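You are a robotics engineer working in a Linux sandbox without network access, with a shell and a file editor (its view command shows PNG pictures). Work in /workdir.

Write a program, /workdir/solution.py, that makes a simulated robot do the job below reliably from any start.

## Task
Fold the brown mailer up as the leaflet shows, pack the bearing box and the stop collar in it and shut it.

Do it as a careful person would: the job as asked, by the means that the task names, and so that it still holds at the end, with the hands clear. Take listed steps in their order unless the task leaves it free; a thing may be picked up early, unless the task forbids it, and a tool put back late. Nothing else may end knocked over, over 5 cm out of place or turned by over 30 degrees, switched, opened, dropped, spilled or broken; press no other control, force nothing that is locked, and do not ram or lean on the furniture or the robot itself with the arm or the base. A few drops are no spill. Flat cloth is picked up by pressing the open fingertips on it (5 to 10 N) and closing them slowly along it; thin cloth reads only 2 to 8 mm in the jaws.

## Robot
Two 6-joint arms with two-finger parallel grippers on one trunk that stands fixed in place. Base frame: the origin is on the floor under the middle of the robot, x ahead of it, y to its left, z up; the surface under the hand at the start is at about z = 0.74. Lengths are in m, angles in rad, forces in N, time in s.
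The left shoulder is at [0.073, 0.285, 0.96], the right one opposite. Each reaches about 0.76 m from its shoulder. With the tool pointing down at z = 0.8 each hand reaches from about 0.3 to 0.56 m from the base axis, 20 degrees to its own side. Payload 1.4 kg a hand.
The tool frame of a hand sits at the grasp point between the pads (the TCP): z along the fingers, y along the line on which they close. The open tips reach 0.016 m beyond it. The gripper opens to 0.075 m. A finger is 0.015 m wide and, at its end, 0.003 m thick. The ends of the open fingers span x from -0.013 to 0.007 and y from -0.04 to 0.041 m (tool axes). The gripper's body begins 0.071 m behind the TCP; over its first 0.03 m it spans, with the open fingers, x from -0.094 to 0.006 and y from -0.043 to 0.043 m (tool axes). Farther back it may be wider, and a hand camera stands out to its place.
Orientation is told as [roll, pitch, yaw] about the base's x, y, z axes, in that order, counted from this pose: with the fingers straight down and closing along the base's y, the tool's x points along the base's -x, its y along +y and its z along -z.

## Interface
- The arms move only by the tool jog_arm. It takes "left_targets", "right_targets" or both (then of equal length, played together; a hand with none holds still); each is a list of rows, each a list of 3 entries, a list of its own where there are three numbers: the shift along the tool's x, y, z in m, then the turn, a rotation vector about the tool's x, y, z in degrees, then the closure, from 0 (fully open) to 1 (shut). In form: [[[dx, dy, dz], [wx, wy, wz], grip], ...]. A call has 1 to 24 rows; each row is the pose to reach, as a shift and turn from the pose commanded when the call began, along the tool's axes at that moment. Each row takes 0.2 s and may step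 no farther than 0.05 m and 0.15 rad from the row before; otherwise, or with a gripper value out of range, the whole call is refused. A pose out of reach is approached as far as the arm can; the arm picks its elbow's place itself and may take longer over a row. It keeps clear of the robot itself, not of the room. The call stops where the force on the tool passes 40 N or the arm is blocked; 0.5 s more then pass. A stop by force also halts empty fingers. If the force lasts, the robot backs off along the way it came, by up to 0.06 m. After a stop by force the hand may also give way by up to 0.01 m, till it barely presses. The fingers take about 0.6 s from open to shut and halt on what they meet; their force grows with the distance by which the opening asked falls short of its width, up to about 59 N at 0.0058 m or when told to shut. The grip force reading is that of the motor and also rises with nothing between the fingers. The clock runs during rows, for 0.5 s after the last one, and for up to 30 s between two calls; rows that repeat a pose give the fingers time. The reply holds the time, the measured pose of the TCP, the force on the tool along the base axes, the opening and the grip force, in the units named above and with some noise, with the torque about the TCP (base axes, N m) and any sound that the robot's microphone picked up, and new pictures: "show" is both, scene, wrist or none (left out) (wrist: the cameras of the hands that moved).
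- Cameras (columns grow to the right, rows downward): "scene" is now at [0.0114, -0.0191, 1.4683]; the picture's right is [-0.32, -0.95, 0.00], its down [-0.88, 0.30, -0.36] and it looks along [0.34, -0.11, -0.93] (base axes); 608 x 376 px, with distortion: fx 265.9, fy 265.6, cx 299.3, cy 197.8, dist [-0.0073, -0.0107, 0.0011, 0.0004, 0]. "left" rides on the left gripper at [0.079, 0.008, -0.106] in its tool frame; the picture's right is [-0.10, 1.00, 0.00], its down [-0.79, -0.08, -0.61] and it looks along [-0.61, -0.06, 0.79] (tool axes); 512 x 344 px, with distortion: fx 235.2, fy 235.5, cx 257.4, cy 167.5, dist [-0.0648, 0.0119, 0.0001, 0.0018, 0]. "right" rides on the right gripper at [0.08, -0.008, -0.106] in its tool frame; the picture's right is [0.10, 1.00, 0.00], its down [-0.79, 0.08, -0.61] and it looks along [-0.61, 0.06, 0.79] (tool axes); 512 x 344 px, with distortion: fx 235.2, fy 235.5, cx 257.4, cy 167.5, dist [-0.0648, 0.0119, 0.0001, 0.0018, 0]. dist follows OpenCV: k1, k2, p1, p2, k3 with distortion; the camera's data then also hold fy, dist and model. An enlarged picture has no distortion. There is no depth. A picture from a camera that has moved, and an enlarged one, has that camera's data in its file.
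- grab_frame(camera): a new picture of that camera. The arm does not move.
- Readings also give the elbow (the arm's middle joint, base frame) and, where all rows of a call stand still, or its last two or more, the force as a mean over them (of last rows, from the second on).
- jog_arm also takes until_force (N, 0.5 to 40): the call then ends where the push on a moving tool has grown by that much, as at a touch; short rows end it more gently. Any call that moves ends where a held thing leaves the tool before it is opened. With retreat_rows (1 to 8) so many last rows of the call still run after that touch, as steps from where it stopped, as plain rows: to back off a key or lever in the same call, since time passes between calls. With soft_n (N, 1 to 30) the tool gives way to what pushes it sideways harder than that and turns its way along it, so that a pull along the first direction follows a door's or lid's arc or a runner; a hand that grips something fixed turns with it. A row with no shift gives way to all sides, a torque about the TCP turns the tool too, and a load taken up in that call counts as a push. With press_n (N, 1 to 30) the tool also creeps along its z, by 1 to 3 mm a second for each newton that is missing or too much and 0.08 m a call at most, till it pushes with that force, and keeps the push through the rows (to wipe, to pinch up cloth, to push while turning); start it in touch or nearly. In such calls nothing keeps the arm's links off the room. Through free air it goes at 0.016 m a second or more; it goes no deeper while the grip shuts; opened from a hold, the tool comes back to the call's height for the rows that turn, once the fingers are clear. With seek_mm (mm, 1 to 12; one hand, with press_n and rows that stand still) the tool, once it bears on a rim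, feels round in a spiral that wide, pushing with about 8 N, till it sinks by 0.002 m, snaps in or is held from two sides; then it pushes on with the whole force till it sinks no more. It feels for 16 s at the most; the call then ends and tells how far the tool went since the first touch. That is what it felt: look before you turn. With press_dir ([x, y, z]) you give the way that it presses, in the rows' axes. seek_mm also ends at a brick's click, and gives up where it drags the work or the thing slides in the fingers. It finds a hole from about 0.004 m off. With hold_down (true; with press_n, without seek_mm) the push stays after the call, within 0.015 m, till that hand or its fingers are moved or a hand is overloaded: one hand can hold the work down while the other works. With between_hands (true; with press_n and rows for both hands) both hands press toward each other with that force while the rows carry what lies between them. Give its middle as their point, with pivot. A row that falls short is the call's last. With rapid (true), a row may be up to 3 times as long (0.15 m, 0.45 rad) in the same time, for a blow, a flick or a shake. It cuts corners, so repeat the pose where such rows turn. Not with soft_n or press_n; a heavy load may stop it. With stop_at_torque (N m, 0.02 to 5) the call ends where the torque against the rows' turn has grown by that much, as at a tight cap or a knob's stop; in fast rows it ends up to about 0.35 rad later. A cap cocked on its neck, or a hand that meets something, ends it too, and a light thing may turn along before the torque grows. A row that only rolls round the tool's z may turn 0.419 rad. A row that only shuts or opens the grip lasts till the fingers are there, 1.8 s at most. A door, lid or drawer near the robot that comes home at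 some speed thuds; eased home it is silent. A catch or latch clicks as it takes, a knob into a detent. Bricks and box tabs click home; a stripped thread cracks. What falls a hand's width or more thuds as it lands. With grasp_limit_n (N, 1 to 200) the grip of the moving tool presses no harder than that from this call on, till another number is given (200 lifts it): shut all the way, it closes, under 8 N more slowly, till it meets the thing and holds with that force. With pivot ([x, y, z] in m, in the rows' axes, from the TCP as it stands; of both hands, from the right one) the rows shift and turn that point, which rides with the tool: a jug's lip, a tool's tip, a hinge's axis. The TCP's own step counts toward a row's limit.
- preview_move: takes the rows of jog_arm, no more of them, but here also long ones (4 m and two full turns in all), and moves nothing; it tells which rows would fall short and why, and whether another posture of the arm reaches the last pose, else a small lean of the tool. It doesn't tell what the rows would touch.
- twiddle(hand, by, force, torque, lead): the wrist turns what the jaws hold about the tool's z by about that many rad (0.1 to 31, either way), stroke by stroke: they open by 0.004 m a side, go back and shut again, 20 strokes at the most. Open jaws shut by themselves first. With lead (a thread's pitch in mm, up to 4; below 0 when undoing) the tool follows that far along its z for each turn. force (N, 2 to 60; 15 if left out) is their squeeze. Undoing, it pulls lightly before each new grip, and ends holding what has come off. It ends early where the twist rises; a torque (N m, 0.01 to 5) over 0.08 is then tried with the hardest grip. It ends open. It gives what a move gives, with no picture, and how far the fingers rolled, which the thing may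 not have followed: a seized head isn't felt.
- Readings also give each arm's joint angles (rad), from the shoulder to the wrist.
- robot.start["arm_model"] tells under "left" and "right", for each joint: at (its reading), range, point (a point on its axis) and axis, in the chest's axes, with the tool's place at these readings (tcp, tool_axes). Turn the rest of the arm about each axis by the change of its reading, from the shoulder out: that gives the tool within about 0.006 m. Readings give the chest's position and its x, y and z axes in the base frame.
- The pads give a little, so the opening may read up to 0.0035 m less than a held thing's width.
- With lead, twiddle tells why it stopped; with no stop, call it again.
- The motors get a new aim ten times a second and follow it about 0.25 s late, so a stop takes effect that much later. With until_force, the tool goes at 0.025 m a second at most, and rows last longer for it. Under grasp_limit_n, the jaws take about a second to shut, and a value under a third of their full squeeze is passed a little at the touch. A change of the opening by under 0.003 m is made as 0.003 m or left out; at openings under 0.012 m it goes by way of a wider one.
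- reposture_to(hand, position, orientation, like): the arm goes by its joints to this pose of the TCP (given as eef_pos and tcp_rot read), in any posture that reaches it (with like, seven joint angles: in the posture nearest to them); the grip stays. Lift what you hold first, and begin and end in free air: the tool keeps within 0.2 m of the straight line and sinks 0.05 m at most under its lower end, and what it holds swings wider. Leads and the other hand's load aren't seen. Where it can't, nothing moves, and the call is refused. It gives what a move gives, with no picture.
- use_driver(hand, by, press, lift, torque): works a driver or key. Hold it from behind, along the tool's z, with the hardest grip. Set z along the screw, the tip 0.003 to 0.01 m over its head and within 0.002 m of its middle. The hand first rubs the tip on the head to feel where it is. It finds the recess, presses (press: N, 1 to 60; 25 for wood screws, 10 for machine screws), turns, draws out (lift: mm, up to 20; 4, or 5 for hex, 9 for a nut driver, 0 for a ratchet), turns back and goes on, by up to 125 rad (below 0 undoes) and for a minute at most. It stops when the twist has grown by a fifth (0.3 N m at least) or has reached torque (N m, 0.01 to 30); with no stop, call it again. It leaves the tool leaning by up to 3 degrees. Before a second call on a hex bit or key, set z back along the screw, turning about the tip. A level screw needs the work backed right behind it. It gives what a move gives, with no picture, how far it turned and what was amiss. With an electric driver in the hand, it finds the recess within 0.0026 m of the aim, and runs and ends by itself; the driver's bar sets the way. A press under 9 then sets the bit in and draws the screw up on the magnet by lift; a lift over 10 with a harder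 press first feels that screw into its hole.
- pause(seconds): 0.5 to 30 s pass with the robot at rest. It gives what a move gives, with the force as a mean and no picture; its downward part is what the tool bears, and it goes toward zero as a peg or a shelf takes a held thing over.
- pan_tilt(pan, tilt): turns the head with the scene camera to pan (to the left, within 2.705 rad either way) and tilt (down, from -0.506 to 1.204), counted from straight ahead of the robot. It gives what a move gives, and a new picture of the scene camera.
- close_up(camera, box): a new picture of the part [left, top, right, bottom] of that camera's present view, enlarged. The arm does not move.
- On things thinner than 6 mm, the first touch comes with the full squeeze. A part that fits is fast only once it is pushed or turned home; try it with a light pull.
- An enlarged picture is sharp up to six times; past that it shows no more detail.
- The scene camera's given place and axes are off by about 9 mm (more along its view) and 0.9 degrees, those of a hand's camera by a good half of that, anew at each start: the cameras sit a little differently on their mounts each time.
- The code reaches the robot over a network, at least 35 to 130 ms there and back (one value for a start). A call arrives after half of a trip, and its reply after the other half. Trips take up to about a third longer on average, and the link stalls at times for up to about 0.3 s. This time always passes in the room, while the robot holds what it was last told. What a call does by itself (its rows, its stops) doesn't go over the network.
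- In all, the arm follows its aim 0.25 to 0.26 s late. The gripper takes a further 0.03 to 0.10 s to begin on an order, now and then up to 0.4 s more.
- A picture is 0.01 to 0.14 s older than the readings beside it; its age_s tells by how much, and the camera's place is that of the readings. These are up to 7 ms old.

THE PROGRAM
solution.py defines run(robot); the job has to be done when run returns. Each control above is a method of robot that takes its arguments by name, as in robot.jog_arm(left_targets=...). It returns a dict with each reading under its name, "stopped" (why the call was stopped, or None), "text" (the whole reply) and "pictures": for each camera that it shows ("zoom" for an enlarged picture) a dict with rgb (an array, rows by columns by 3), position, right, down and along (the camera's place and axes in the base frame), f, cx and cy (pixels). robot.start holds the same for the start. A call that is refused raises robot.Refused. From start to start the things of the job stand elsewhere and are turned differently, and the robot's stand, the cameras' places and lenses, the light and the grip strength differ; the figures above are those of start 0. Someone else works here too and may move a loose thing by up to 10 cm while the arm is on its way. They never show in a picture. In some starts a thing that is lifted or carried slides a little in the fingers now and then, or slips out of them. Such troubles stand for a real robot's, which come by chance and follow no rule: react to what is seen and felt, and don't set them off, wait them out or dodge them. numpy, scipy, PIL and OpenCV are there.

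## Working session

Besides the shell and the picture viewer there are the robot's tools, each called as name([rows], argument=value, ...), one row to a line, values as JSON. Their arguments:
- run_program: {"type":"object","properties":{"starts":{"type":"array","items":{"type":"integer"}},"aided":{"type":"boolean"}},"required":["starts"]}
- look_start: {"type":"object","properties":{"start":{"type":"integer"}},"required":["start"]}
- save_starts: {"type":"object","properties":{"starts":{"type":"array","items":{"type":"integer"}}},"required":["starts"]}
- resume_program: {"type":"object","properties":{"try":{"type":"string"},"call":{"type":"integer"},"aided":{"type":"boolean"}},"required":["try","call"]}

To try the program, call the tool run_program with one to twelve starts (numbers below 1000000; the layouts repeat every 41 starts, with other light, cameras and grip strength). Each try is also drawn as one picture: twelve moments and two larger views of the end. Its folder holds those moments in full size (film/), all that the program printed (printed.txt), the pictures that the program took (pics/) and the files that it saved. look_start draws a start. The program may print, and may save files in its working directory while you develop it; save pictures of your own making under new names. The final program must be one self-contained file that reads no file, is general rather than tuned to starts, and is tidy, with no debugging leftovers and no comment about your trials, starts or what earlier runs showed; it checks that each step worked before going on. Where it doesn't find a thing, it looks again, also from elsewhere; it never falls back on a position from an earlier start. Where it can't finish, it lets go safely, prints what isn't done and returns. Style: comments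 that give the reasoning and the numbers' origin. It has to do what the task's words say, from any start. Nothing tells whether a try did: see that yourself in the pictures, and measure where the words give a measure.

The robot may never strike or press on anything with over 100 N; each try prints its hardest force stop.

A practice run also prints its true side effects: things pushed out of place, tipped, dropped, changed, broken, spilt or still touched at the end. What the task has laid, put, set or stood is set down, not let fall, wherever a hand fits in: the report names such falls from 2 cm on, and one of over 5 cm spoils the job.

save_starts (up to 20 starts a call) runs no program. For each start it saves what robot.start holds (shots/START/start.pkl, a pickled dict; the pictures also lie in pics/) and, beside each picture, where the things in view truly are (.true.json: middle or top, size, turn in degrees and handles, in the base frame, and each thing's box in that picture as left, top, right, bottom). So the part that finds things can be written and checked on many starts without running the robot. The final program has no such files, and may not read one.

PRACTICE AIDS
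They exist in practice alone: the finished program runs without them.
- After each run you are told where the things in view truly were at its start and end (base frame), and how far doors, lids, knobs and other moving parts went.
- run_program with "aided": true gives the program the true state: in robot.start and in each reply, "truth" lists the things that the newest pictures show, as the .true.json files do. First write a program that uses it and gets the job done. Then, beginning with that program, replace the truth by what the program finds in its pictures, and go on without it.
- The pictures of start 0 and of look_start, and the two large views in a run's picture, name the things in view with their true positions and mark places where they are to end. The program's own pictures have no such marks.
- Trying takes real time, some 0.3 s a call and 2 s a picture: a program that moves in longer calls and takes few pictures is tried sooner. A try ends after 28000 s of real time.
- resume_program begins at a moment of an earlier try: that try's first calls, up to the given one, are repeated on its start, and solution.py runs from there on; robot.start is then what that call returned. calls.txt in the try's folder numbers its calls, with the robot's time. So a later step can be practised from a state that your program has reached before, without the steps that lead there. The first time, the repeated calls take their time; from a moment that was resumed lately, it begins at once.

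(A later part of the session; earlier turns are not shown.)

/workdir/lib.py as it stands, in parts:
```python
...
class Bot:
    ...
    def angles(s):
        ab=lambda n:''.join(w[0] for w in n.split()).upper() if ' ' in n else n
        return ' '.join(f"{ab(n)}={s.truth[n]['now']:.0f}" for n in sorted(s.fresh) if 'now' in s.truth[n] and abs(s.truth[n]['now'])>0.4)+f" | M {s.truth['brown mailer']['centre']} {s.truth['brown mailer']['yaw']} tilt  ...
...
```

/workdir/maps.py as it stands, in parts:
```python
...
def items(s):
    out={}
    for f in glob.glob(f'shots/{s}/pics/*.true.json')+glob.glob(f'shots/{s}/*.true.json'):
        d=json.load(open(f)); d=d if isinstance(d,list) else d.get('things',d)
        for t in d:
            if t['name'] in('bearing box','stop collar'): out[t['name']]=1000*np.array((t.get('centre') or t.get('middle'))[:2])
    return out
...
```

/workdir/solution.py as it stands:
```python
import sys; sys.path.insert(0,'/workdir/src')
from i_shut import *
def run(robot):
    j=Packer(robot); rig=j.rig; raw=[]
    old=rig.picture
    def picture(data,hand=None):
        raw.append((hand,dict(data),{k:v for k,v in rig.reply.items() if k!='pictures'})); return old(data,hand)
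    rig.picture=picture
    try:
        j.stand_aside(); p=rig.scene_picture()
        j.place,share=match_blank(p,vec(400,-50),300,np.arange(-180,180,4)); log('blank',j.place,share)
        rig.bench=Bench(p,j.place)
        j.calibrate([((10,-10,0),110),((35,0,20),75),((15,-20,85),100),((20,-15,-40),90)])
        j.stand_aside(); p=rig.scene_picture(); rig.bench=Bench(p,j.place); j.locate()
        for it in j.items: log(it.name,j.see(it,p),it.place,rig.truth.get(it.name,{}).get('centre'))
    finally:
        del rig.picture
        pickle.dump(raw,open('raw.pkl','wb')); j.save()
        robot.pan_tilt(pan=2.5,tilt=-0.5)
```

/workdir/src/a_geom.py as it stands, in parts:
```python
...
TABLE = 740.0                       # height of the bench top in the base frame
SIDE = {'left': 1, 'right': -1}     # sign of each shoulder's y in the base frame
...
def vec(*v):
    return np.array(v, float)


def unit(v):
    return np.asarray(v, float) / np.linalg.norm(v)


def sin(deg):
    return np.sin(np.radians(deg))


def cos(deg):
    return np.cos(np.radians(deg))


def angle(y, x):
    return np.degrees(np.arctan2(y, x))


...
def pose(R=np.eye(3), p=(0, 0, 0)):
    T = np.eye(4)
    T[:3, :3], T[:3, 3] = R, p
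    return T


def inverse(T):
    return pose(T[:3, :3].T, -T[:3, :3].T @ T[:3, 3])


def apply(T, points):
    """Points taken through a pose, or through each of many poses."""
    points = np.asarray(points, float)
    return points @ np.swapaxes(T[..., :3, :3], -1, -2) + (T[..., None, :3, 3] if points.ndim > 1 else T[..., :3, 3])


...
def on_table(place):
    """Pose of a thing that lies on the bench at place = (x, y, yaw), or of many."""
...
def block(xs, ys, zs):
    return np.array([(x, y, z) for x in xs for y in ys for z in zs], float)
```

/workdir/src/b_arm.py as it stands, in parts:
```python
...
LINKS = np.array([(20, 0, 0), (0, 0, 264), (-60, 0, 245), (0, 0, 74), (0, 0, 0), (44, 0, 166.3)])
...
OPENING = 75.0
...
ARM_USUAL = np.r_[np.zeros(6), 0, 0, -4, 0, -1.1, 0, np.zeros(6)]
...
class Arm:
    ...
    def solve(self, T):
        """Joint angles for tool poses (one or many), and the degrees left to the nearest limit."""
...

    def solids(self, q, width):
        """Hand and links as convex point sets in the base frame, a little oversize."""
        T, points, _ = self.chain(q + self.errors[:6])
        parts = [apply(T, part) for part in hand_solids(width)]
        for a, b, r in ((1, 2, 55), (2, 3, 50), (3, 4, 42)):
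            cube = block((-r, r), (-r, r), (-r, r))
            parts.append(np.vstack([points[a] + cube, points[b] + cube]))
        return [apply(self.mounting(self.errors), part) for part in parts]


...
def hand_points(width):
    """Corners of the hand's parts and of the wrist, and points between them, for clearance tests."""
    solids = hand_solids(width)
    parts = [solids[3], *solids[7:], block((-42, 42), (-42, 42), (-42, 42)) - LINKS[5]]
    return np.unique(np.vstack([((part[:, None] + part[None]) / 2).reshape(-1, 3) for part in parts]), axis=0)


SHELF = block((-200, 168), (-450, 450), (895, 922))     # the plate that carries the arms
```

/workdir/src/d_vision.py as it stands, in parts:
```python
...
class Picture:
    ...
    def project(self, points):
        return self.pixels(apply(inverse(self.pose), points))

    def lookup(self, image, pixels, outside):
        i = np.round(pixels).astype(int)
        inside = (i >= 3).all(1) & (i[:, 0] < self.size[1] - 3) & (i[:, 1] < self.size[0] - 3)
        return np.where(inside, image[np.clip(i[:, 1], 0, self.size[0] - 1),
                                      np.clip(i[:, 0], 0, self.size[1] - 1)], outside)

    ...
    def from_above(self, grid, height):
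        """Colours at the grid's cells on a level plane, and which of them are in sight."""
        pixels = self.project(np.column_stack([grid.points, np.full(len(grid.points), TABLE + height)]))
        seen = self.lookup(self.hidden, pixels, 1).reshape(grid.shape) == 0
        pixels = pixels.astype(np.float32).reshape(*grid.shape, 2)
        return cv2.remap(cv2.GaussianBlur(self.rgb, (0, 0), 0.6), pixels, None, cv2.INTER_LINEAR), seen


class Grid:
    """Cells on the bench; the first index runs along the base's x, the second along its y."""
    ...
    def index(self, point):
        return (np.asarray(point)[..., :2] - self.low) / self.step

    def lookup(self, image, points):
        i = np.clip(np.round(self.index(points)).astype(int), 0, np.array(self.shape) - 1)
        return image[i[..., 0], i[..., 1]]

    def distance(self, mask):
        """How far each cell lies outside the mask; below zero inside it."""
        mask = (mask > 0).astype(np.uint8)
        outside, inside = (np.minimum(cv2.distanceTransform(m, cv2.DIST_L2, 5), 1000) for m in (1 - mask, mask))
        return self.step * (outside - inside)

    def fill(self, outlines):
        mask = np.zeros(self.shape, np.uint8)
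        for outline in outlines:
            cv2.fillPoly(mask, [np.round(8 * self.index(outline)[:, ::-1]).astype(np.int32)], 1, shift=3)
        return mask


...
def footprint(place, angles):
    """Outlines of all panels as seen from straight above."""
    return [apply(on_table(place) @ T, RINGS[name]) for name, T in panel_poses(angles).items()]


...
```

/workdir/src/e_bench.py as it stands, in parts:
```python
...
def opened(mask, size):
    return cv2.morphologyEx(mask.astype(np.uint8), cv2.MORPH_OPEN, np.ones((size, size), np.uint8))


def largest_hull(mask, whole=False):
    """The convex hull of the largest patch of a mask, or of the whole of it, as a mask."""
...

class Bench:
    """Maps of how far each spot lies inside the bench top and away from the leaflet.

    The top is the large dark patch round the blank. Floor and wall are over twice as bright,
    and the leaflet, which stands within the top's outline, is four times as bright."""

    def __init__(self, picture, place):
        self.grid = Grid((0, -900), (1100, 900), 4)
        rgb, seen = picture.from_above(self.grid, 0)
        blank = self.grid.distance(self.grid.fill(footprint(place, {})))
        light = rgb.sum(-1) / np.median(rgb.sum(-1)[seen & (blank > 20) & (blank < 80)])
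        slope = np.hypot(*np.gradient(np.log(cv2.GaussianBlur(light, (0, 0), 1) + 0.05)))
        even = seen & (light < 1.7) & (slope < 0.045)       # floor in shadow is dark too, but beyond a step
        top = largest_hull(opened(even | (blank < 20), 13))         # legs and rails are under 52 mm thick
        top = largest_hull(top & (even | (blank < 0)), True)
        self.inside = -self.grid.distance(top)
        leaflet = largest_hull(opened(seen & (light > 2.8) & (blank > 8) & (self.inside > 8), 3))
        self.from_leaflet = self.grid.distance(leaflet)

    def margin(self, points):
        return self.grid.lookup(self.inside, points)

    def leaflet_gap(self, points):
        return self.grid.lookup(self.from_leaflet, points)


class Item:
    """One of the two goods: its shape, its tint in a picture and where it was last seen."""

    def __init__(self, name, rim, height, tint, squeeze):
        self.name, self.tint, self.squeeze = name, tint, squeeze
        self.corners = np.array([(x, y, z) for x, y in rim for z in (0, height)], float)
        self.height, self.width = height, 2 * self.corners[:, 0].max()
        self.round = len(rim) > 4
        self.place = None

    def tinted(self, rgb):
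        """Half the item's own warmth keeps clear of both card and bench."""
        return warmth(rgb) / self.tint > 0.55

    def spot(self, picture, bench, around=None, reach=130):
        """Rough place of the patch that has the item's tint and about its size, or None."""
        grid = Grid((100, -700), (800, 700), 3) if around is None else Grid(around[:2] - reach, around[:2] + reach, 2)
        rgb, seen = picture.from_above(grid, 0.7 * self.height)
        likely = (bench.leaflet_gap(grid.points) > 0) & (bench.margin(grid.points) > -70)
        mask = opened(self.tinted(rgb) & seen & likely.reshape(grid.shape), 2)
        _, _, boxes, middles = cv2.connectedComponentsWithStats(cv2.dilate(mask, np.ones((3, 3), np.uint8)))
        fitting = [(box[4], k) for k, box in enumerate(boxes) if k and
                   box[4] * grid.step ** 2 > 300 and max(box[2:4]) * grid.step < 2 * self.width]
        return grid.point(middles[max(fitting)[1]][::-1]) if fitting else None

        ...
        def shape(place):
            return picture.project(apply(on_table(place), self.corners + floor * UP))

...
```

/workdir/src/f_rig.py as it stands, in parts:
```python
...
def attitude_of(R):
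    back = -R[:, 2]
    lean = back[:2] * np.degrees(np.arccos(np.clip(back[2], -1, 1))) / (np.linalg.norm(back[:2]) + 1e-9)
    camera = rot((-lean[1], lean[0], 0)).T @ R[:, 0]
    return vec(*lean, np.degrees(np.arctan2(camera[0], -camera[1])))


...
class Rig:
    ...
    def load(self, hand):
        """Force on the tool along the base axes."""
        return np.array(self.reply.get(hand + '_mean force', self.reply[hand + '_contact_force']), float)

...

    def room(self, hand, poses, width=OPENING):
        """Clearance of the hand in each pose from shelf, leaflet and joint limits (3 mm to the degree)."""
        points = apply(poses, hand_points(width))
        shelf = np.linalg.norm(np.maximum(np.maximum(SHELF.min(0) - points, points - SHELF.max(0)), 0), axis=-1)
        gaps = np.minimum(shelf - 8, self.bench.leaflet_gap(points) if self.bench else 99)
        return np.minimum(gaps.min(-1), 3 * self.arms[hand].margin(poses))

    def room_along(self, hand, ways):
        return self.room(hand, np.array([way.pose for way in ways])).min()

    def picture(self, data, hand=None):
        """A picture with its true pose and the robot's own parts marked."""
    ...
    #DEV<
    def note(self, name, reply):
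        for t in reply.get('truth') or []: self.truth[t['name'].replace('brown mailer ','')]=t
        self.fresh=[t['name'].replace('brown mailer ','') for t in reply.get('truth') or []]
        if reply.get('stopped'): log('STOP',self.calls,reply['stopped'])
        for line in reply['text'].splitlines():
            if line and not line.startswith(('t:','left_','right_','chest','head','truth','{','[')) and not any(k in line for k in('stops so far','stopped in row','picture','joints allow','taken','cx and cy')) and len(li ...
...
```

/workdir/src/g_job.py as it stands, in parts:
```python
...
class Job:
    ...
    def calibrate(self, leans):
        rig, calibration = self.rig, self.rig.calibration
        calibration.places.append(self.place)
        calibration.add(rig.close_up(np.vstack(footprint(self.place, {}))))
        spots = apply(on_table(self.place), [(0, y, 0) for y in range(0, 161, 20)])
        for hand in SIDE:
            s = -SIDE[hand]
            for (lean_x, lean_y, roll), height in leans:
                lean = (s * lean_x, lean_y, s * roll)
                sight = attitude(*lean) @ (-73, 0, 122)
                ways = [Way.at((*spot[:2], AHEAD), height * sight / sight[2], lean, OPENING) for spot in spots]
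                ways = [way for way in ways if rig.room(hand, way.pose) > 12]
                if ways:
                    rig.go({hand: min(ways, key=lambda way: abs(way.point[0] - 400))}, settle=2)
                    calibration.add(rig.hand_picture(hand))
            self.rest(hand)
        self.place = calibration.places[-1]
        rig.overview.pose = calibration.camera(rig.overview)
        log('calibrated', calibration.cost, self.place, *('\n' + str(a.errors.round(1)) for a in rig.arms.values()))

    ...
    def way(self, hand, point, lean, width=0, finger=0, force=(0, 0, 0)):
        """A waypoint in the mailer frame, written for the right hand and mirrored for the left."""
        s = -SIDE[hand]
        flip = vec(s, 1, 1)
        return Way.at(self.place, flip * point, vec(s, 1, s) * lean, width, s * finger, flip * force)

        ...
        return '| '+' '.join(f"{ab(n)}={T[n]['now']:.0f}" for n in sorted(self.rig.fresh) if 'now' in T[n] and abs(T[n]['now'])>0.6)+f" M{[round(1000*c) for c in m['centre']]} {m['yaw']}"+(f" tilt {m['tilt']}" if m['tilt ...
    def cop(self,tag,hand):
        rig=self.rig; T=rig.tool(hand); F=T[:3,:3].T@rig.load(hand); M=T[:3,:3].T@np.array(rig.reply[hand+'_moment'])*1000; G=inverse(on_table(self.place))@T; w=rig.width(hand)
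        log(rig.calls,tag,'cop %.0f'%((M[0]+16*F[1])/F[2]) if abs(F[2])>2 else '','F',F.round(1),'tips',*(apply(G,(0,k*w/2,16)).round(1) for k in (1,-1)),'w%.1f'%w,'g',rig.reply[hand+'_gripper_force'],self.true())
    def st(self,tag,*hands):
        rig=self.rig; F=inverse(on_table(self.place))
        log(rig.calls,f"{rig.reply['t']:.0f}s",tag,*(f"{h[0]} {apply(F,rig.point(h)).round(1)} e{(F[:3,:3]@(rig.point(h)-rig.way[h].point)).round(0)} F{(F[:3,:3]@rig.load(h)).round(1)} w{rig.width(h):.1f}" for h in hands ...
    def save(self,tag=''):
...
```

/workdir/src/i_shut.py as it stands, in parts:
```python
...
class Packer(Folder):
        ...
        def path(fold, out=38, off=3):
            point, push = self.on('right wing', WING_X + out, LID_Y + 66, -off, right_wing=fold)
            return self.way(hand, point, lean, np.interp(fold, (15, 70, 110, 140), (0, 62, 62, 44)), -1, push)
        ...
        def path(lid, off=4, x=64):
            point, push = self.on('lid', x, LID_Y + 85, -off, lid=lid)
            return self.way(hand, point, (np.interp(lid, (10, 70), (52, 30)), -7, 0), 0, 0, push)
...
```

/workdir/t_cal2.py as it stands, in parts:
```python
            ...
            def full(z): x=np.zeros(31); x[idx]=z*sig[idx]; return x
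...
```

View /workdir/v/m.png

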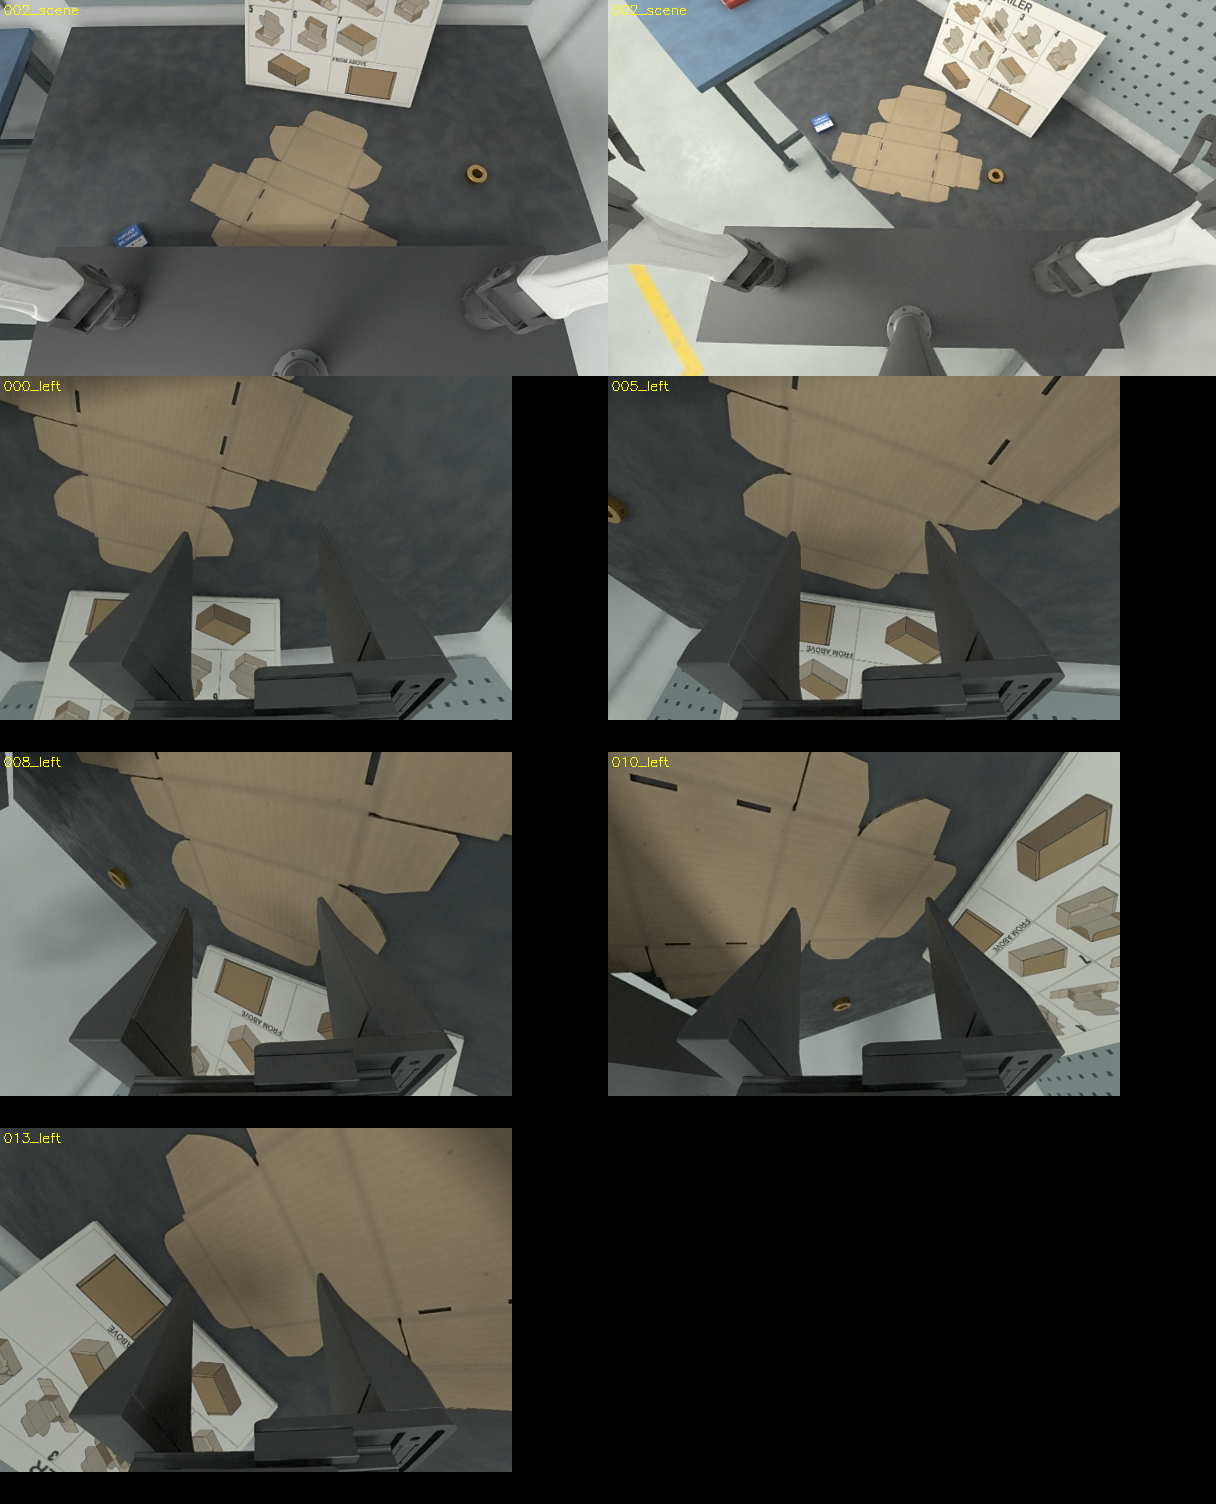

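```bash
cd /workdir; cat > /tmp/m2.py <<'E'
import sys; sys.path.insert(0,'/workdir'); sys.path.insert(0,'/workdir/src')
from i_shut import *
for s in range(10):
    j=pickle.load(open(f'surv/{s}.pkl','rb')); p=j.rig.overview
    rgb=p.rgb; white=(rgb.min(-1)>150)&(rgb[...,0]-rgb[...,2]>2)
    g=j.rig.bench.grid; L=g.points[(j.rig.bench.from_leaflet<=0).ravel()]
    px=p.project(np.c_[L,np.full(len(L),TABLE)])
    # hull corners of projected mask
    hull=cv2.convexHull(L.astype(np.float32)); ap=cv2.approxPolyDP(hull,14,True)[:,0]
    o=p.pose[:3,3]; d=np.linalg.norm(ap-o[:2],axis=1)
    n=len(ap); k=min(range(n),key=lambda i:d[i]+d[(i+1)%n]+(1e4 if np.linalg.norm(ap[i]-ap[(i+1)%n])<250 else 0))
    a,b=ap[k],ap[(k+1)%n]; u=unit(b-a); nrm=vec(u[1],-u[0]); nrm*=np.sign(nrm@(a-o[:2]))
    out=[]
    for c,f in((a,ap[k-1]),(b,ap[(k+2)%n])):
        r=np.r_[f,TABLE]-o; t=((c-o[:2])@u)/(r[:2]@u); P=o+t*r
        out.append((round(abs((c-o[:2])@u)),round(angle(P[2]-TABLE,(P[:2]-c)@nrm)),round(P[2]-TABLE)))
    print(s,a,b,round(np.linalg.norm(a-b)),'normal',round(angle(nrm[1],nrm[0])),out,n)
E
python3 /tmp/m2.py
```

```text
0 [664.  44.] [ 644. -372.] 416 normal -3 [(78, 74, 130), (338, 60, 120)] 4
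1 [660. 296.] [ 648. -124.] 420 normal -2 [(316, 60, 110), (104, 52, 106)] 4
2 [644. 144.] [ 684. -268.] 414 normal 6 [(83, 73, 154), (331, 61, 109)] 4
3 [748. -60.] [ 500. -388.] 411 normal -37 [(392, 64, 150), (19, 55, 101)] 4
4 [660.  16.] [ 636. -364.] 381 normal -4 [(58, 131, 303), (323, 61, 124)] 5
5 [612. 132.] [ 540. -280.] 418 normal -10 [(230, 61, 111), (189, 56, 146)] 4
6 [780.  16.] [ 804. -396.] 413 normal 3 [(24, 16, 49), (437, 63, 106)] 4
7 [620.  16.] [ 604. -400.] 416 normal -2 [(46, 51, 98), (370, 61, 121)] 4
8 [700. 116.] [ 684. -304.] 420 normal -2 [(144, 53, 102), (276, 58, 120)] 4
9 [672. 184.] [ 640. -236.] 421 normal -4 [(231, 58, 101), (190, 62, 125)] 4
```

```bash
cd /workdir
python3 - <<'E'
import re
p='src/e_bench.py'; s=open(p).read()
old=s[s.index('class Bench:'):s.index('class Item:')]
new='''class Bench:
    """Where the bench top ends and where the leaflet stands on it.

    The top is the large dark patch round the blank. Floor and wall are over twice as bright,
    and the leaflet, which stands within the top's outline, is four times as bright."""

    def __init__(self, picture, place):
        self.grid = Grid((0, -900), (1100, 900), 4)
        rgb, seen = picture.from_above(self.grid, 0)
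        blank = self.grid.distance(self.grid.fill(footprint(place, {})))
        light = rgb.sum(-1) / np.median(rgb.sum(-1)[seen & (blank > 20) & (blank < 80)])
        slope = np.hypot(*np.gradient(np.log(cv2.GaussianBlur(light, (0, 0), 1) + 0.05)))
        even = seen & (light < 1.7) & (slope < 0.045)       # floor in shadow is dark too, but beyond a step
        top = largest_hull(opened(even | (blank < 20), 13))         # legs and rails are under 52 mm thick
        top = largest_hull(top & (even | (blank < 0)), True)
        self.inside = -self.grid.distance(top)
        leaflet = largest_hull(opened(seen & (light > 2.8) & (blank > 8) & (self.inside > 8), 3))
        self.behind_leaflet = leaflet > 0
        self.find_foot(self.grid.points[self.behind_leaflet.ravel()])

    def find_foot(self, cells):
        """The leaflet's foot is the long side of its patch that lies nearest to the robot."""
        self.foot = None
        if len(cells) > 100:
            corners = cv2.approxPolyDP(cv2.convexHull(cells.astype(np.float32)), 14, True)[:, 0].astype(float)
            sides = [(a, b) for a, b in zip(corners, np.roll(corners, -1, 0)) if np.linalg.norm(a - b) > 250]
            self.foot = min(sides, key=lambda side: np.linalg.norm(side[0] + side[1]), default=None)

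    def margin(self, points):
        """How far points lie inside the bench top's outline."""
        return self.grid.lookup(self.inside, points)

    def leaflet_gap(self, points):
        """How far points stay from the leaflet, a board that leans back by 30 degrees from its foot."""
        if self.foot is None:
            return np.full(points.shape[:-1], 99.0)
        a, b = self.foot
        along = unit(b - a)
        front = vec(along[1], -along[0]) * np.sign(along[0] * a[1] - along[1] * a[0])
        offset = points[..., :2] - (a + b) / 2
        return np.maximum(offset @ front * cos(30) + (points[..., 2] - TABLE) * sin(30),
                          abs(offset @ along) - np.linalg.norm(b - a) / 2)


'''
s=s.replace(old,new)
s=s.replace("likely = (bench.leaflet_gap(grid.points) > 0) & (bench.margin(grid.points) > -70)","likely = ~bench.grid.lookup(bench.behind_leaflet, grid.points) & (bench.margin(grid.points) > -70)")
open(p,'w').write(s)

p='src/f_rig.py'; s=open(p).read()
old=s[s.index('    def room(self, hand'):s.index('    def room_along')]
new='''    def room(self, hand, poses, width=OPENING):
        """Clearance of the hand in each pose from shelf, leaflet and joint limits (3 mm to the degree)."""
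        arm = self.arms[hand]
        points = np.concatenate([apply(poses, hand_points(width)), arm.wrist_motor(poses)], -2)
        shelf = np.hypot(np.maximum(points[..., 0] - SHELF[:, 0].max(), 0),
                         np.maximum(abs(points[..., 2] - SHELF[:, 2].mean()) - np.ptp(SHELF[:, 2]) / 2, 0))
        shelf = np.hypot(shelf, np.maximum(abs(points[..., 1]) - SHELF[:, 1].max(), 0))
        gaps = np.minimum(shelf - 8, self.bench.leaflet_gap(points) if self.bench else 99)
        return np.minimum(gaps.min(-1), 3 * arm.margin(poses))

'''
s=s.replace(old,new)
s=s.replace('''    #DEV<
    def note(self''','''    #DEV<
    def note(self''')
s+='''

class Rehearsal(Rig):
    """Stands in for the rig and only notes where a step would take the hands."""

    def __init__(self, rig):
        self.way, self.noted = dict(rig.way), {hand: [] for hand in SIDE}
        self.gripping, self.clicks = set(), 0

    def go(self, paths, **_):
        for hand, path in paths.items():
            self.noted[hand] += path if isinstance(path, list) else [path]
            self.way[hand] = self.noted[hand][-1]

    def play(self, rows, **_):
        for row in rows:
            self.go(row)

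    def tool(self, hand):
        return self.way[hand].pose

    def width(self, hand):
        return self.way[hand].width

    def load(self, hand):
        return -self.way[hand].force
'''
open(p,'w').write(s)

p='src/b_arm.py'; s=open(p).read()
s=s.replace('''    def solids(self, q, width):''','''    def wrist_motor(self, T):
        """Points round the motor that sticks out 97 mm from the wrist, square to the last link."""
        q = self.solve(T)[0]
        swing, pitch = q[..., 0], q[..., 1:4].sum(-1)
        axis = np.stack([cos(swing) * cos(pitch), sin(swing) * cos(pitch), -sin(pitch)], -1)
        return (apply(T, -LINKS[5]) - 70 * axis)[..., None, :] + 24 * block((-1, 1), (-1, 1), (-1, 1))

    def solids(self, q, width):''')
open(p,'w').write(s)

p='src/g_job.py'; s=open(p).read()
s=s.replace("calibration.places.append(self.place)","calibration.place = self.place").replace("calibration.places[-1]","calibration.place")
s=s.replace("    def cop(self,tag,hand):\n","    def cop(self,tag,hand):\n        if isinstance(self.rig,Rehearsal): return\n").replace("    def st(self,tag,*hands):\n","    def st(self,tag,*hands):\n        if isinstance(self.rig,Rehearsal): return\n")
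open(p,'w').write(s)
E
cat > /tmp/m3.py <<'E'
import sys,copy,time; sys.path.insert(0,'/workdir'); sys.path.insert(0,'/workdir/src')
from i_shut import *
j=pickle.load(open('surv/9.pkl','rb')); j.__class__=Packer; rig=j.rig; rig.bench=None
for a in rig.arms.values(): a.errors=ARM_USUAL.copy()
R,L='right','left'
d=copy.copy(j); d.angles={}; d.place=vec(400,0,-90)
steps=[('lift_back',R),('lift_front',R),('fold_back',R),('fold_front',R),('ears',R),('ears',L),('roll_side',L),('seat',L),('roll_side',R),('seat',R),('fold_wing',L),('fold_wing',R),('bend_tuck',R),('lower_lid',R),('tuck_in',R)]
N={}; last=rig
for n,h in steps:
    d.rig=Rehearsal(last); last=d.rig
    if n=='fold_wing': d.angles['lid']=-21
    getattr(d,n)(h); F=inverse(on_table(d.place))
    N[n,h]={k:np.array([F@w.pose for w in v]) for k,v in d.rig.noted.items() if v}
pickle.dump(N,open('/tmp/N.pkl','wb'))
xs=np.arange(260,481,20)
for key,v in N.items():
    print(key,{k:len(p) for k,p in v.items()})
    for yaw in(-90,-95):
        out=[]
        for x in xs:
            F=on_table((x,0,yaw)); ik=min(rig.arms[k].margin(F@p).min() for k,p in v.items()); rm=min(rig.room(k,F@p).min() for k,p in v.items())
            out.append(f'{rm:4.0f}'+('k' if abs(rm-3*ik)<.01 else 's'))
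        print('   ',yaw,*out)
print('       ',*(f'{x:4d} ' for x in xs))
E
python3 /tmp/m3.py
```

```text
('lift_back', 'right') {'left': 6, 'right': 52}
    -90   -8s   -8s    5s   25s   45s   16k  -63k -101k -141k -183k -227k -272k
    -95   -8s   -2s   15s   35s   48k   29k  -54k  -92k -133k -175k -218k -264k
('lift_front', 'right') {'left': 6, 'right': 47}
    -90   -8s   -8s   -8s   -8s   -8s   -8s   -8s   -8s    3s   16s   34k   13k
    -95   -8s   -8s   -8s   -8s   -8s   -8s   -8s   -8s    2s   12s   30s   32k
('fold_back', 'right') {'left': 27, 'right': 31}
    -90 -225k -181k -135k  -92k  -55k  -23k   -8s   -8s   -4s   -8k  -86k -135k
    -95 -173k -118k  -68k  -25k   -8s   -8s   -8s   -8s   10s   29s  -52k  -96k
('fold_front', 'right') {'left': 6, 'right': 29}
    -90   -8s   -8s   -8s   -8s   -8s   -8s   -8s   10s   20s   37s   56s   75s
    -95   -8s   -8s   -8s   -8s   -8s   -8s   -5s   10s   21s   38s   57s   77s
('ears', 'right') {'left': 6, 'right': 40}
    -90 -469k -161k  -89k  -31k   -8s    5s   18s   19s   19s   26s   40s  -45k
    -95 -431k -472k -184k -121k  -66k  -23k   -3s   10s   19s   19s   25s   40s
('ears', 'left') {'left': 40, 'right': 6}
    -90 -469k -161k  -89k  -31k   -8s    5s   18s   19s   19s   26s   40s  -45k
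    -95 -104k  -29k   -8s   -8s   10s   19s   19s   19s   27s   -5k  -83k -131k
('roll_side', 'left') {'left': 53, 'right': 4}
    -90   -8s   -8s   -8s   -8s   -8s    3s   23s   43s   63s   83s   99s   99s
    -95   -8s   -8s   -8s   -8s   -3s   16s   36s   56s   76s   96s   97k   86k
('seat', 'left') {'left': 16, 'right': 3}
    -90   -8s   -8s   -8s   -8s   -8s    4s   20s   38s   57s   75s   70k   63k
    -95   -8s   -8s   -8s   -8s   -8s   10s   26s   44s   63s   81s   79k   72k
('roll_side', 'right') {'left': 4, 'right': 53}
    -90   -8s   -8s   -8s   -8s   -8s    3s   23s   43s   63s   83s   99s   99s
    -95   -8s   -8s   -8s   -8s   -8s   -8s    4s   24s   44s   64s   84s   99s
('seat', 'right') {'left': 3, 'right': 16}
    -90   -8s   -8s   -8s   -8s   -8s    4s   20s   38s   57s   75s   70k   63k
    -95   -8s   -8s   -8s   -8s   -8s   -6s   12s   30s   49s   67s   61k   52k
('fold_wing', 'left') {'left': 17, 'right': 8}
    -90   -2k    3k    8k   12k   16k   19k   22k   21k    4k  -24k  -78k -126k
    -95   25k   30k   35k   36k   25k   11k   -5k  -29k  -66k -113k -163k -214k
('fold_wing', 'right') {'left': 8, 'right': 17}
    -90   -2k    3k    8k   12k   16k   19k   22k   21k    4k  -24k  -78k -126k
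    -95  -30k  -25k  -21k  -17k  -13k  -10k   -7k   -4k  -50k  -95k -141k -189k
('bend_tuck', 'right') {'left': 4, 'right': 10}
    -90   -8s   -8s   -8s    3s   22s   42s   62s   71k   77k   84k   51k   -8k
    -95   -8s   -8s   -6s   -4s   15s   35s   55s   70k   76k   82k   78k   39k
('lower_lid', 'right') {'right': 17}
    -90   -8s   -8s   -8s    7s   27s   46s   66s   85s   84k   41k  -53k -101k
    -95   -8s   -8s   -8s   -5s   14s   33s   53s   72s   92s   97k   59k   -5k
('tuck_in', 'right') {'right': 18}
    -90   -8s   -8s    7s   27s   43s   61s   80s   99s   99s   93k   83k   71k
    -95   -8s   -8s    8s   25s   39s   56s   75s   93s   99s   97k   87k   75k
         260   280   300   320   340   360   380   400   420   440   460   480 
```

```bash
cd /workdir; cat > /tmp/m4.py <<'E'
import sys,copy,time; sys.path.insert(0,'/workdir'); sys.path.insert(0,'/workdir/src')
from i_shut import *
j=pickle.load(open('surv/9.pkl','rb')); j.__class__=Packer; rig=j.rig; rig.bench=None
for a in rig.arms.values(): a.errors=ARM_USUAL.copy()
N=pickle.load(open('/tmp/N.pkl','rb')); K=list(N)
def rooms(keys,places):
    F=on_table(places)[:,None]; out=np.full(len(places),99.)
    for key in keys:
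        for h,p in N[key].items(): out=np.minimum(out,3*rig.arms[h].margin(F@p).min(1))
    ok=np.flatnonzero(out>0)
    for key in keys:
        for h,p in N[key].items():
            for i in ok: out[i]=min(out[i],rig.room(h,F[i]@p).min())
    return out
for name,keys,xs,ys,yaws in (('A',K[:1],np.arange(220,481,10),np.arange(-200,201,50),np.arange(-140,-59,10)),('B',K[1:10],np.arange(390,481,5),np.arange(-100,101,25),np.arange(-115,-74,5)),('C',K[10:],np.arange(320,451,10),np.arange(-60,61,20),np.arange(-100,-79,5))):
    t=time.time(); P=block(xs,ys,yaws); r=rooms(keys,P).reshape(len(xs),len(ys),len(yaws)); print(name,time.time()-t,'  y=',*(f'{y:12d}' for y in ys))
    for k,yaw in enumerate(yaws):
        print(f'{yaw:5d}',*(f'{r[:,i,k].max():3.0f}:{xs[r[:,i,k]>8].min()}-{xs[r[:,i,k]>8].max()} ' if r[:,i,k].max()>8 else f'{r[:,i,k].max():4.0f}        ' for i in range(len(ys))))
E
python3 /tmp/m4.py
```

```text
A 0.5432600975036621   y=         -200         -150         -100          -50            0           50          100          150          200
 -140   8:380-380   23:380-410   11:400-410    -1          -26          -53          -76          -99         -124        
 -130  49:320-430   54:340-460   50:340-460   31:340-440   10:340-350   -18          -48          -79         -111        
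 -120  52:290-450   49:290-460   53:290-440   60:290-420   45:290-400   16:290-360   -19          -61         -105        
 -110    7          52:290-450   49:290-430   52:290-410   59:290-380   43:290-340    8:290-290   -50         -112        
 -100  -19          13:290-320   51:290-420   47:290-400   50:290-370   36:290-330    -3          -52         -158        
  -90  -46           -8            8          49:310-380   45:310-360   15:310-310    -8          -88         -198        
  -80  -83          -42           -2           -8            7           -8           -7         -118         -234        
  -70 -131          -94          -51          -10           -6           -5           -3         -144         -263        
  -60 -139         -127         -113          -93          -66          -55          -53         -163         -285        
B 1.193833827972412   y=         -100          -75          -50          -25            0           25           50           75          100
 -115 -226         -225         -268         -286         -251         -246         -257         -270         -285        
 -110 -136         -137         -141         -161         -180         -177         -184         -200         -218        
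 -105  -50          -52          -63          -70          -84         -106         -111         -130         -151        
 -100    0            0           -2           -5           -4          -16          -36          -60          -83        
  -95   -2            7          16:440-445   12:440-440     8            4            2           -2           -5        
  -90  -45          -11           -5           -2            0           -2           -8           -8          -10        
  -85  -95          -74          -59          -24          -10           -4           -8          -12          -71        
  -80 -163         -142         -122         -103          -84          -66          -54          -70         -102        
  -75 -230         -213         -197         -182         -168         -154         -142         -132         -141        
C 0.19305419921875   y=          -60          -40          -20            0           20           40           60
 -100  13:350-350     1          -19          -39          -57          -74          -89        
  -95    6          17:350-390   11:350-380    -7          -25          -42          -58        
  -90  -25           -9            6          24:330-410     6           -9          -25        
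  -85  -58          -42          -25           -7          11:350-380   17:350-390     6        
  -80  -89          -74          -57          -39          -19            1            7        
```

```bash
cd /workdir; cat > /tmp/m5.py <<'E'
import sys,copy,time; sys.path.insert(0,'/workdir'); sys.path.insert(0,'/workdir/src')
from i_shut import *
j=pickle.load(open('surv/9.pkl','rb')); j.__class__=Packer; rig=j.rig; rig.bench=None
for a in rig.arms.values(): a.errors=ARM_USUAL.copy()
N=pickle.load(open('/tmp/N.pkl','rb')); K=list(N)
for place in ((415,-30,-94),(450,-30,-94)):
  print(place); F=on_table(place)
  for key in K[1:10]:
    for h,p in N[key].items():
        r=rig.room(h,F@p); q,m=rig.arms[h].solve(F@p); m=rig.arms[h].margin(F@p); seen=set()
        for i in np.flatnonzero(r<17):
            t=tuple(apply(p[i],TIP*UP).round(-1))
            if t in seen: continue
            seen.add(t); print('  ',key,h[0],i,apply(p[i],TIP*UP).round(),attitude_of(p[i][:3,:3]).round(),round(r[i]),q[i].round() if abs(r[i]-3*m[i])<.01 else 'shelf')
E
python3 /tmp/m5.py; grep -h locate runs/049_start17/log.txt runs/051_start17/log.txt runs/057_start17/log.txt | cut -c1-110; tail -2 runs/072_start17/calls.txt | cut -c1-100
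```

```text
(415, -30, -94)
   ('lift_front', 'right') r 32 [  56. -108.   15.] [  5. -28.  90.] 2 shelf
   ('lift_front', 'right') r 33 [ 56. -94.  15.] [  5. -28.  90.] 4 shelf
   ('lift_front', 'right') r 34 [ 56. -88.  26.] [  9. -28.  90.] 14 shelf
   ('lift_front', 'right') r 44 [ 56. -89.  23.] [  8. -28.  90.] 13 shelf
   ('fold_back', 'right') l 8 [ -58. -128.   76.] [-70. -13.  -0.] 17 shelf
   ('fold_back', 'right') l 9 [ -58. -112.  105.] [-69. -19.   8.] 4 shelf
   ('fold_back', 'right') l 10 [-58. -88. 128.] [-67. -27.  20.] 15 shelf
   ('fold_back', 'right') l 16 [ -58. -102.  116.] [-68. -22.  13.] 9 shelf
   ('fold_back', 'right') l 18 [ -58. -124.   85.] [-70. -13.  -0.] 10 shelf
   ('fold_back', 'right') l 20 [-168. -134.   95.] [-70. -13.  -0.] 1 shelf
   ('fold_front', 'right') r 1 [-34. -89.  23.] [  8. -28.  90.] 17 shelf
(450, -30, -94)
   ('ears', 'left') l 1 [-180.  118.   22.] [-58. -12.  12.] 16 [  0.  84.  34.  50.  58. -15.]
locate [430.1   1.5 -94.   35.8] moved [13.1  1.5  1. ] 240 0.95 | RLW=21 M[426, 0, 741] -95.0
locate [431.6   1.5 -93.7  35.8  36.5] moved [ 1.4 -0.1  0.3] 226 0.89 | RLW=21 M[427, 0, 741] -94.0
locate [425.   12.8 -91.1  87.5 -22.7] moved [-6.5 11.3  2.6] 19 0.07 | RBE=-45 RFE=-2 RLW=18 TF=-1 M[378, -10
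locate [428.7  -1.  -92.1  96.8 -25.5] moved [-2.9 -2.5  1.6] 192 0.76 | LBE=-45 RBE=-45 RFE=-1 RLW=18 M[424, 
locate [430.6  -2.9 -91.5  96.5  90.3] moved [ 1.9 -1.9  0.6] 241 0.86 | LBE=-45 LFE=-39 RBE=-45 RFE=-39 RLW=1
locate [443.   -4.4 -93.6] moved [12.4 -1.5 -2.2] 166 0.67 | LBE=84 LFE=96 RBE=82 RFE=88 RLW=18 M[439, -6, 742
locate [431.4  -2.9 -91. ] moved [0.8 0.  0.4] 161 0.6 | LBE=-45 LFE=-39 RBE=78 RFE=80 RLW=18 M[427, -4, 742] 
locate [435.   -2.9 -92.2] moved [ 3.7  0.  -1.2] 167 0.65 | LBE=79 LFE=86 RBE=78 RFE=80 RLW=18 M[431, -4, 742
508 905.4 s close_up
509 908.2 s pan_tilt
```

```bash
cd /workdir; tr -s ' ' < runs/048_start17/log.txt | cut -c1-190 | sed -n 1,34p; grep -n "slide\|park" runs/030_start17/solution.py | cut -c1-200
```

```text
110 touch cop -31 F [ 0.7 -0.4 -4.5] tips [ 64.1 186.8 6.2] [139. 186.8 2.7] w75.0 g 0.0 | M[339, -54, 742] -95.0
111 down cop 6 F [ -8. 1.1 -23.9] tips [ 66. 188.4 5.8] [140.9 188.3 3.6] w74.9 g 0.1 | M[339, -54, 742] -95.0
112 down cop 15 F [ -8.3 0.4 -24.7] tips [ 66.5 188.6 5.6] [141.4 188.3 3.6] w74.9 g 0.0 | M[339, -54, 742] -95.0
113 closed cop 19 F [ -8.4 0.7 -24.2] tips [ 67.3 188.8 5.6] [140.4 188.5 3.6] w73.1 g 6.3 | M[339, -54, 742] -95.0
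114 tilted cop 36 F [ -3.7 -12.6 -18.9] tips [ 68.9 187.2 8.9] [126.8 187.3 41. ] w66.3 g 5.5 | RLW=40 M[339, -54, 742] -95.0
120 213s hold l [-11.9 -9.8 5.8] e[4. 0. 1.] F[-3.3 -1.4 23.2] w0.0 | RLW=14 M[341, -57, 741] -95.0
NEAR 121 {'table right': 10}
121 216s under r [ 74.8 193.1 11. ] e[9. 7. 3.] F[ 4.1 0.7 -0.2] w0.0 | BW=4 lid=2 RLW=48 M[343, -55, 741] -92.0
122 217s bend 19 f2.0 r [ 74.4 182.1 45. ] e[ 6. 6. -6.] F[ 1.3 2.2 -1.8] w0.0 | BW=20 lid=7 RLW=39 M[343, -55, 741] -92.0
123 219s bend 31 f3.1 r [ 74.4 168.2 69.1] e[ 6. 3. -4.] F[ 3. 1.5 -2. ] w0.0 | BW=33 lid=7 RLW=36 M[343, -55, 741] -92.0
124 220s bend 44 f3.7 r [ 75.3 147. 90.7] e[ 7. -1. -3.] F[ 3.2 1.7 -1.6] w0.0 | BW=48 lid=6 RLW=30 M[343, -55, 741] -92.0
125 221s bend 58 f3.9 r [ 76.6 120.9 105. ] e[ 9. -4. -7.] F[ 3.9 0.6 -2.2] w0.0 | BW=62 lid=6 RLW=22 M[343, -55, 741] -92.0
126 222s bend 73 f3.5 r [ 77.9 91.2 114.1] e[ 10. -5. -11.] F[ 2.9 1. -0.5] w0.0 | BW=77 lid=6 RLW=22 M[343, -55, 741] -92.0
127 224s bend 88 f2.6 r [ 75.4 60.8 121.1] e[ 7. -2. -10.] F[0.9 2.2 0.2] w0.0 | BW=92 lid=6 RLW=22 M[343, -55, 741] -92.0
128 225s bend 94 f1.9 r [ 71.2 47.3 125. ] e[ 3. 16. -4.] F[1.3 4.9 0.6] w0.0 | BW=100 lid=2 RLW=22 TF=-4 M[343, -55, 741] -92.0
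locate [348.4 -54.2 -91.7 46.9] moved [ 4. -2. 3.2] 229 0.91 | lid=1 RLW=21 M[343, -55, 741] -92.0
SAVED 133 
135 touch cop -39 F [-1.6 1.1 -4.4] tips [ 52.6 -120.6 0.4] [ 53.1 -45.7 3.9] w74.9 g 0.0 | BW=44 RLW=21 M[343, -55, 741] -92.0
 > 136 right hand out of reach, approached as far as the arm can: row 5 (row 5: the arm would meet the robot's body; short by 0.018 m and 0.07 rad)
136 down cop -42 F [ -5.3 1.2 -19.6] tips [ 53.5 -119.3 -0.1] [ 53.6 -44.5 3.9] w74.9 g 0.1 | BW=44 RLW=21 M[343, -55, 741] -92.0
137 down cop -42 F [ -5.1 0.8 -19.4] tips [ 53.4 -118.8 -0.4] [ 53.3 -44. 4.1] w74.9 g 0.0 | BW=44 RLW=21 M[343, -55, 741] -92.0
138 closed cop -41 F [ -5.7 1. -20. ] tips [ 54.2 -117.4 -0.4] [ 54.1 -43.8 4. ] w73.8 g 11.6 | BW=44 RLW=21 M[343, -55, 741] -92.0
 > 139 right hand out of reach, approached as far as the arm can: row 1 (row 1: the arm would meet the robot's body; short by 0.015 m and 0.052 rad)
139 tilted cop -41 F [ -4.1 1. -20.1] tips [ 55.8 -117.2 -0.9] [ 55.8 -43.5 3.7] w73.8 g 11.4 | BW=44 RLW=21 M[343, -55, 741] -92.0
 > 140 right hand out of reach, approached as far as the arm can: row 1 (row 1: the arm would meet the robot's body; short by 0.005 m and 0.017 rad)
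 > 141 right hand out of reach, approached as far as the arm can: row 1 (row 1: the arm would meet the robot's body; short by 0.009 m and 0.122 rad)
144 256s hold l [-167.3 2.9 5.5] e[ 1. 1. -0.] F[-6.7 2.6 26.3] w75.0 | M[343, -55, 742] -92.0
STOP 145 stopped in row 17 (right hand): the force on the tool passed its limit at 40 N (the readings are from after the stop); the commanded pose is now the measured one
NEAR 146 {'table right': 7}
146 263s bend 57 f0.5 r [ 75.3 124.5 106. ] e[ 7. 4. -8.] F[ 1.2 0.6 -0.3] w0.0 | BW=54 LBE=-1 LFE=3 LIW=2 LOW=5 LWT=2 RLW=23 TF=-1 M[352, -58, 762] -90.0 tilt 10
147 264s bend 66 f1.1 r [ 73.7 106.2 115.7] e[ 6. 4. -7.] F[ 0.4 2.2 -0.6] w0.0 | BW=66 LBE=-4 LFE=3 LIW=2 LOW=5 LWT=3 RLW=23 M[351, -58, 763] -90.0 tilt 10
148 265s bend 77 f1.6 r [ 74.1 82.6 119. ] e[ 6. -0. -9.] F[ 1.3 0.7 -0.5] w0.0 | BW=72 LBE=-4 LFE=3 LIW=2 LOW=5 LWT=3 RLW=23 M[340, -55, 764] -94.0 tilt 10
149 266s bend 88 f1.3 r [ 74.3 60.7 120.8] e[ 6. 3. -10.] F[1.4 1.1 0.4] w0.0 | BW=72 LBE=-4 LFE=3 LIW=3 LOW=5 LWT=3 RLW=23 M[326, -50, 765] -99.0 tilt 11
150 267s bend 100 f1.0 r [ 74.8 36. 116.8] e[ 7. 3. -12.] F[-0.1 0.9 0.3] w0.0 | BW=75 LBE=-5 LFE=3 LIW=2 LOW=5 LWT=3 RLW=22 TF=-1 M[311, -47, 762] -103.0 tilt 10
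9:        for it,h in zip(j.items,(Lh,R)): j.park(it,h,vec(430,500*SIDE[h])); j.rest(h)
10:    j.slide(vec(345,-50,-95),{R:(146,63,225),Lh:(-146,-63,45)}); j.rest(); j.locate(); j.save()
```

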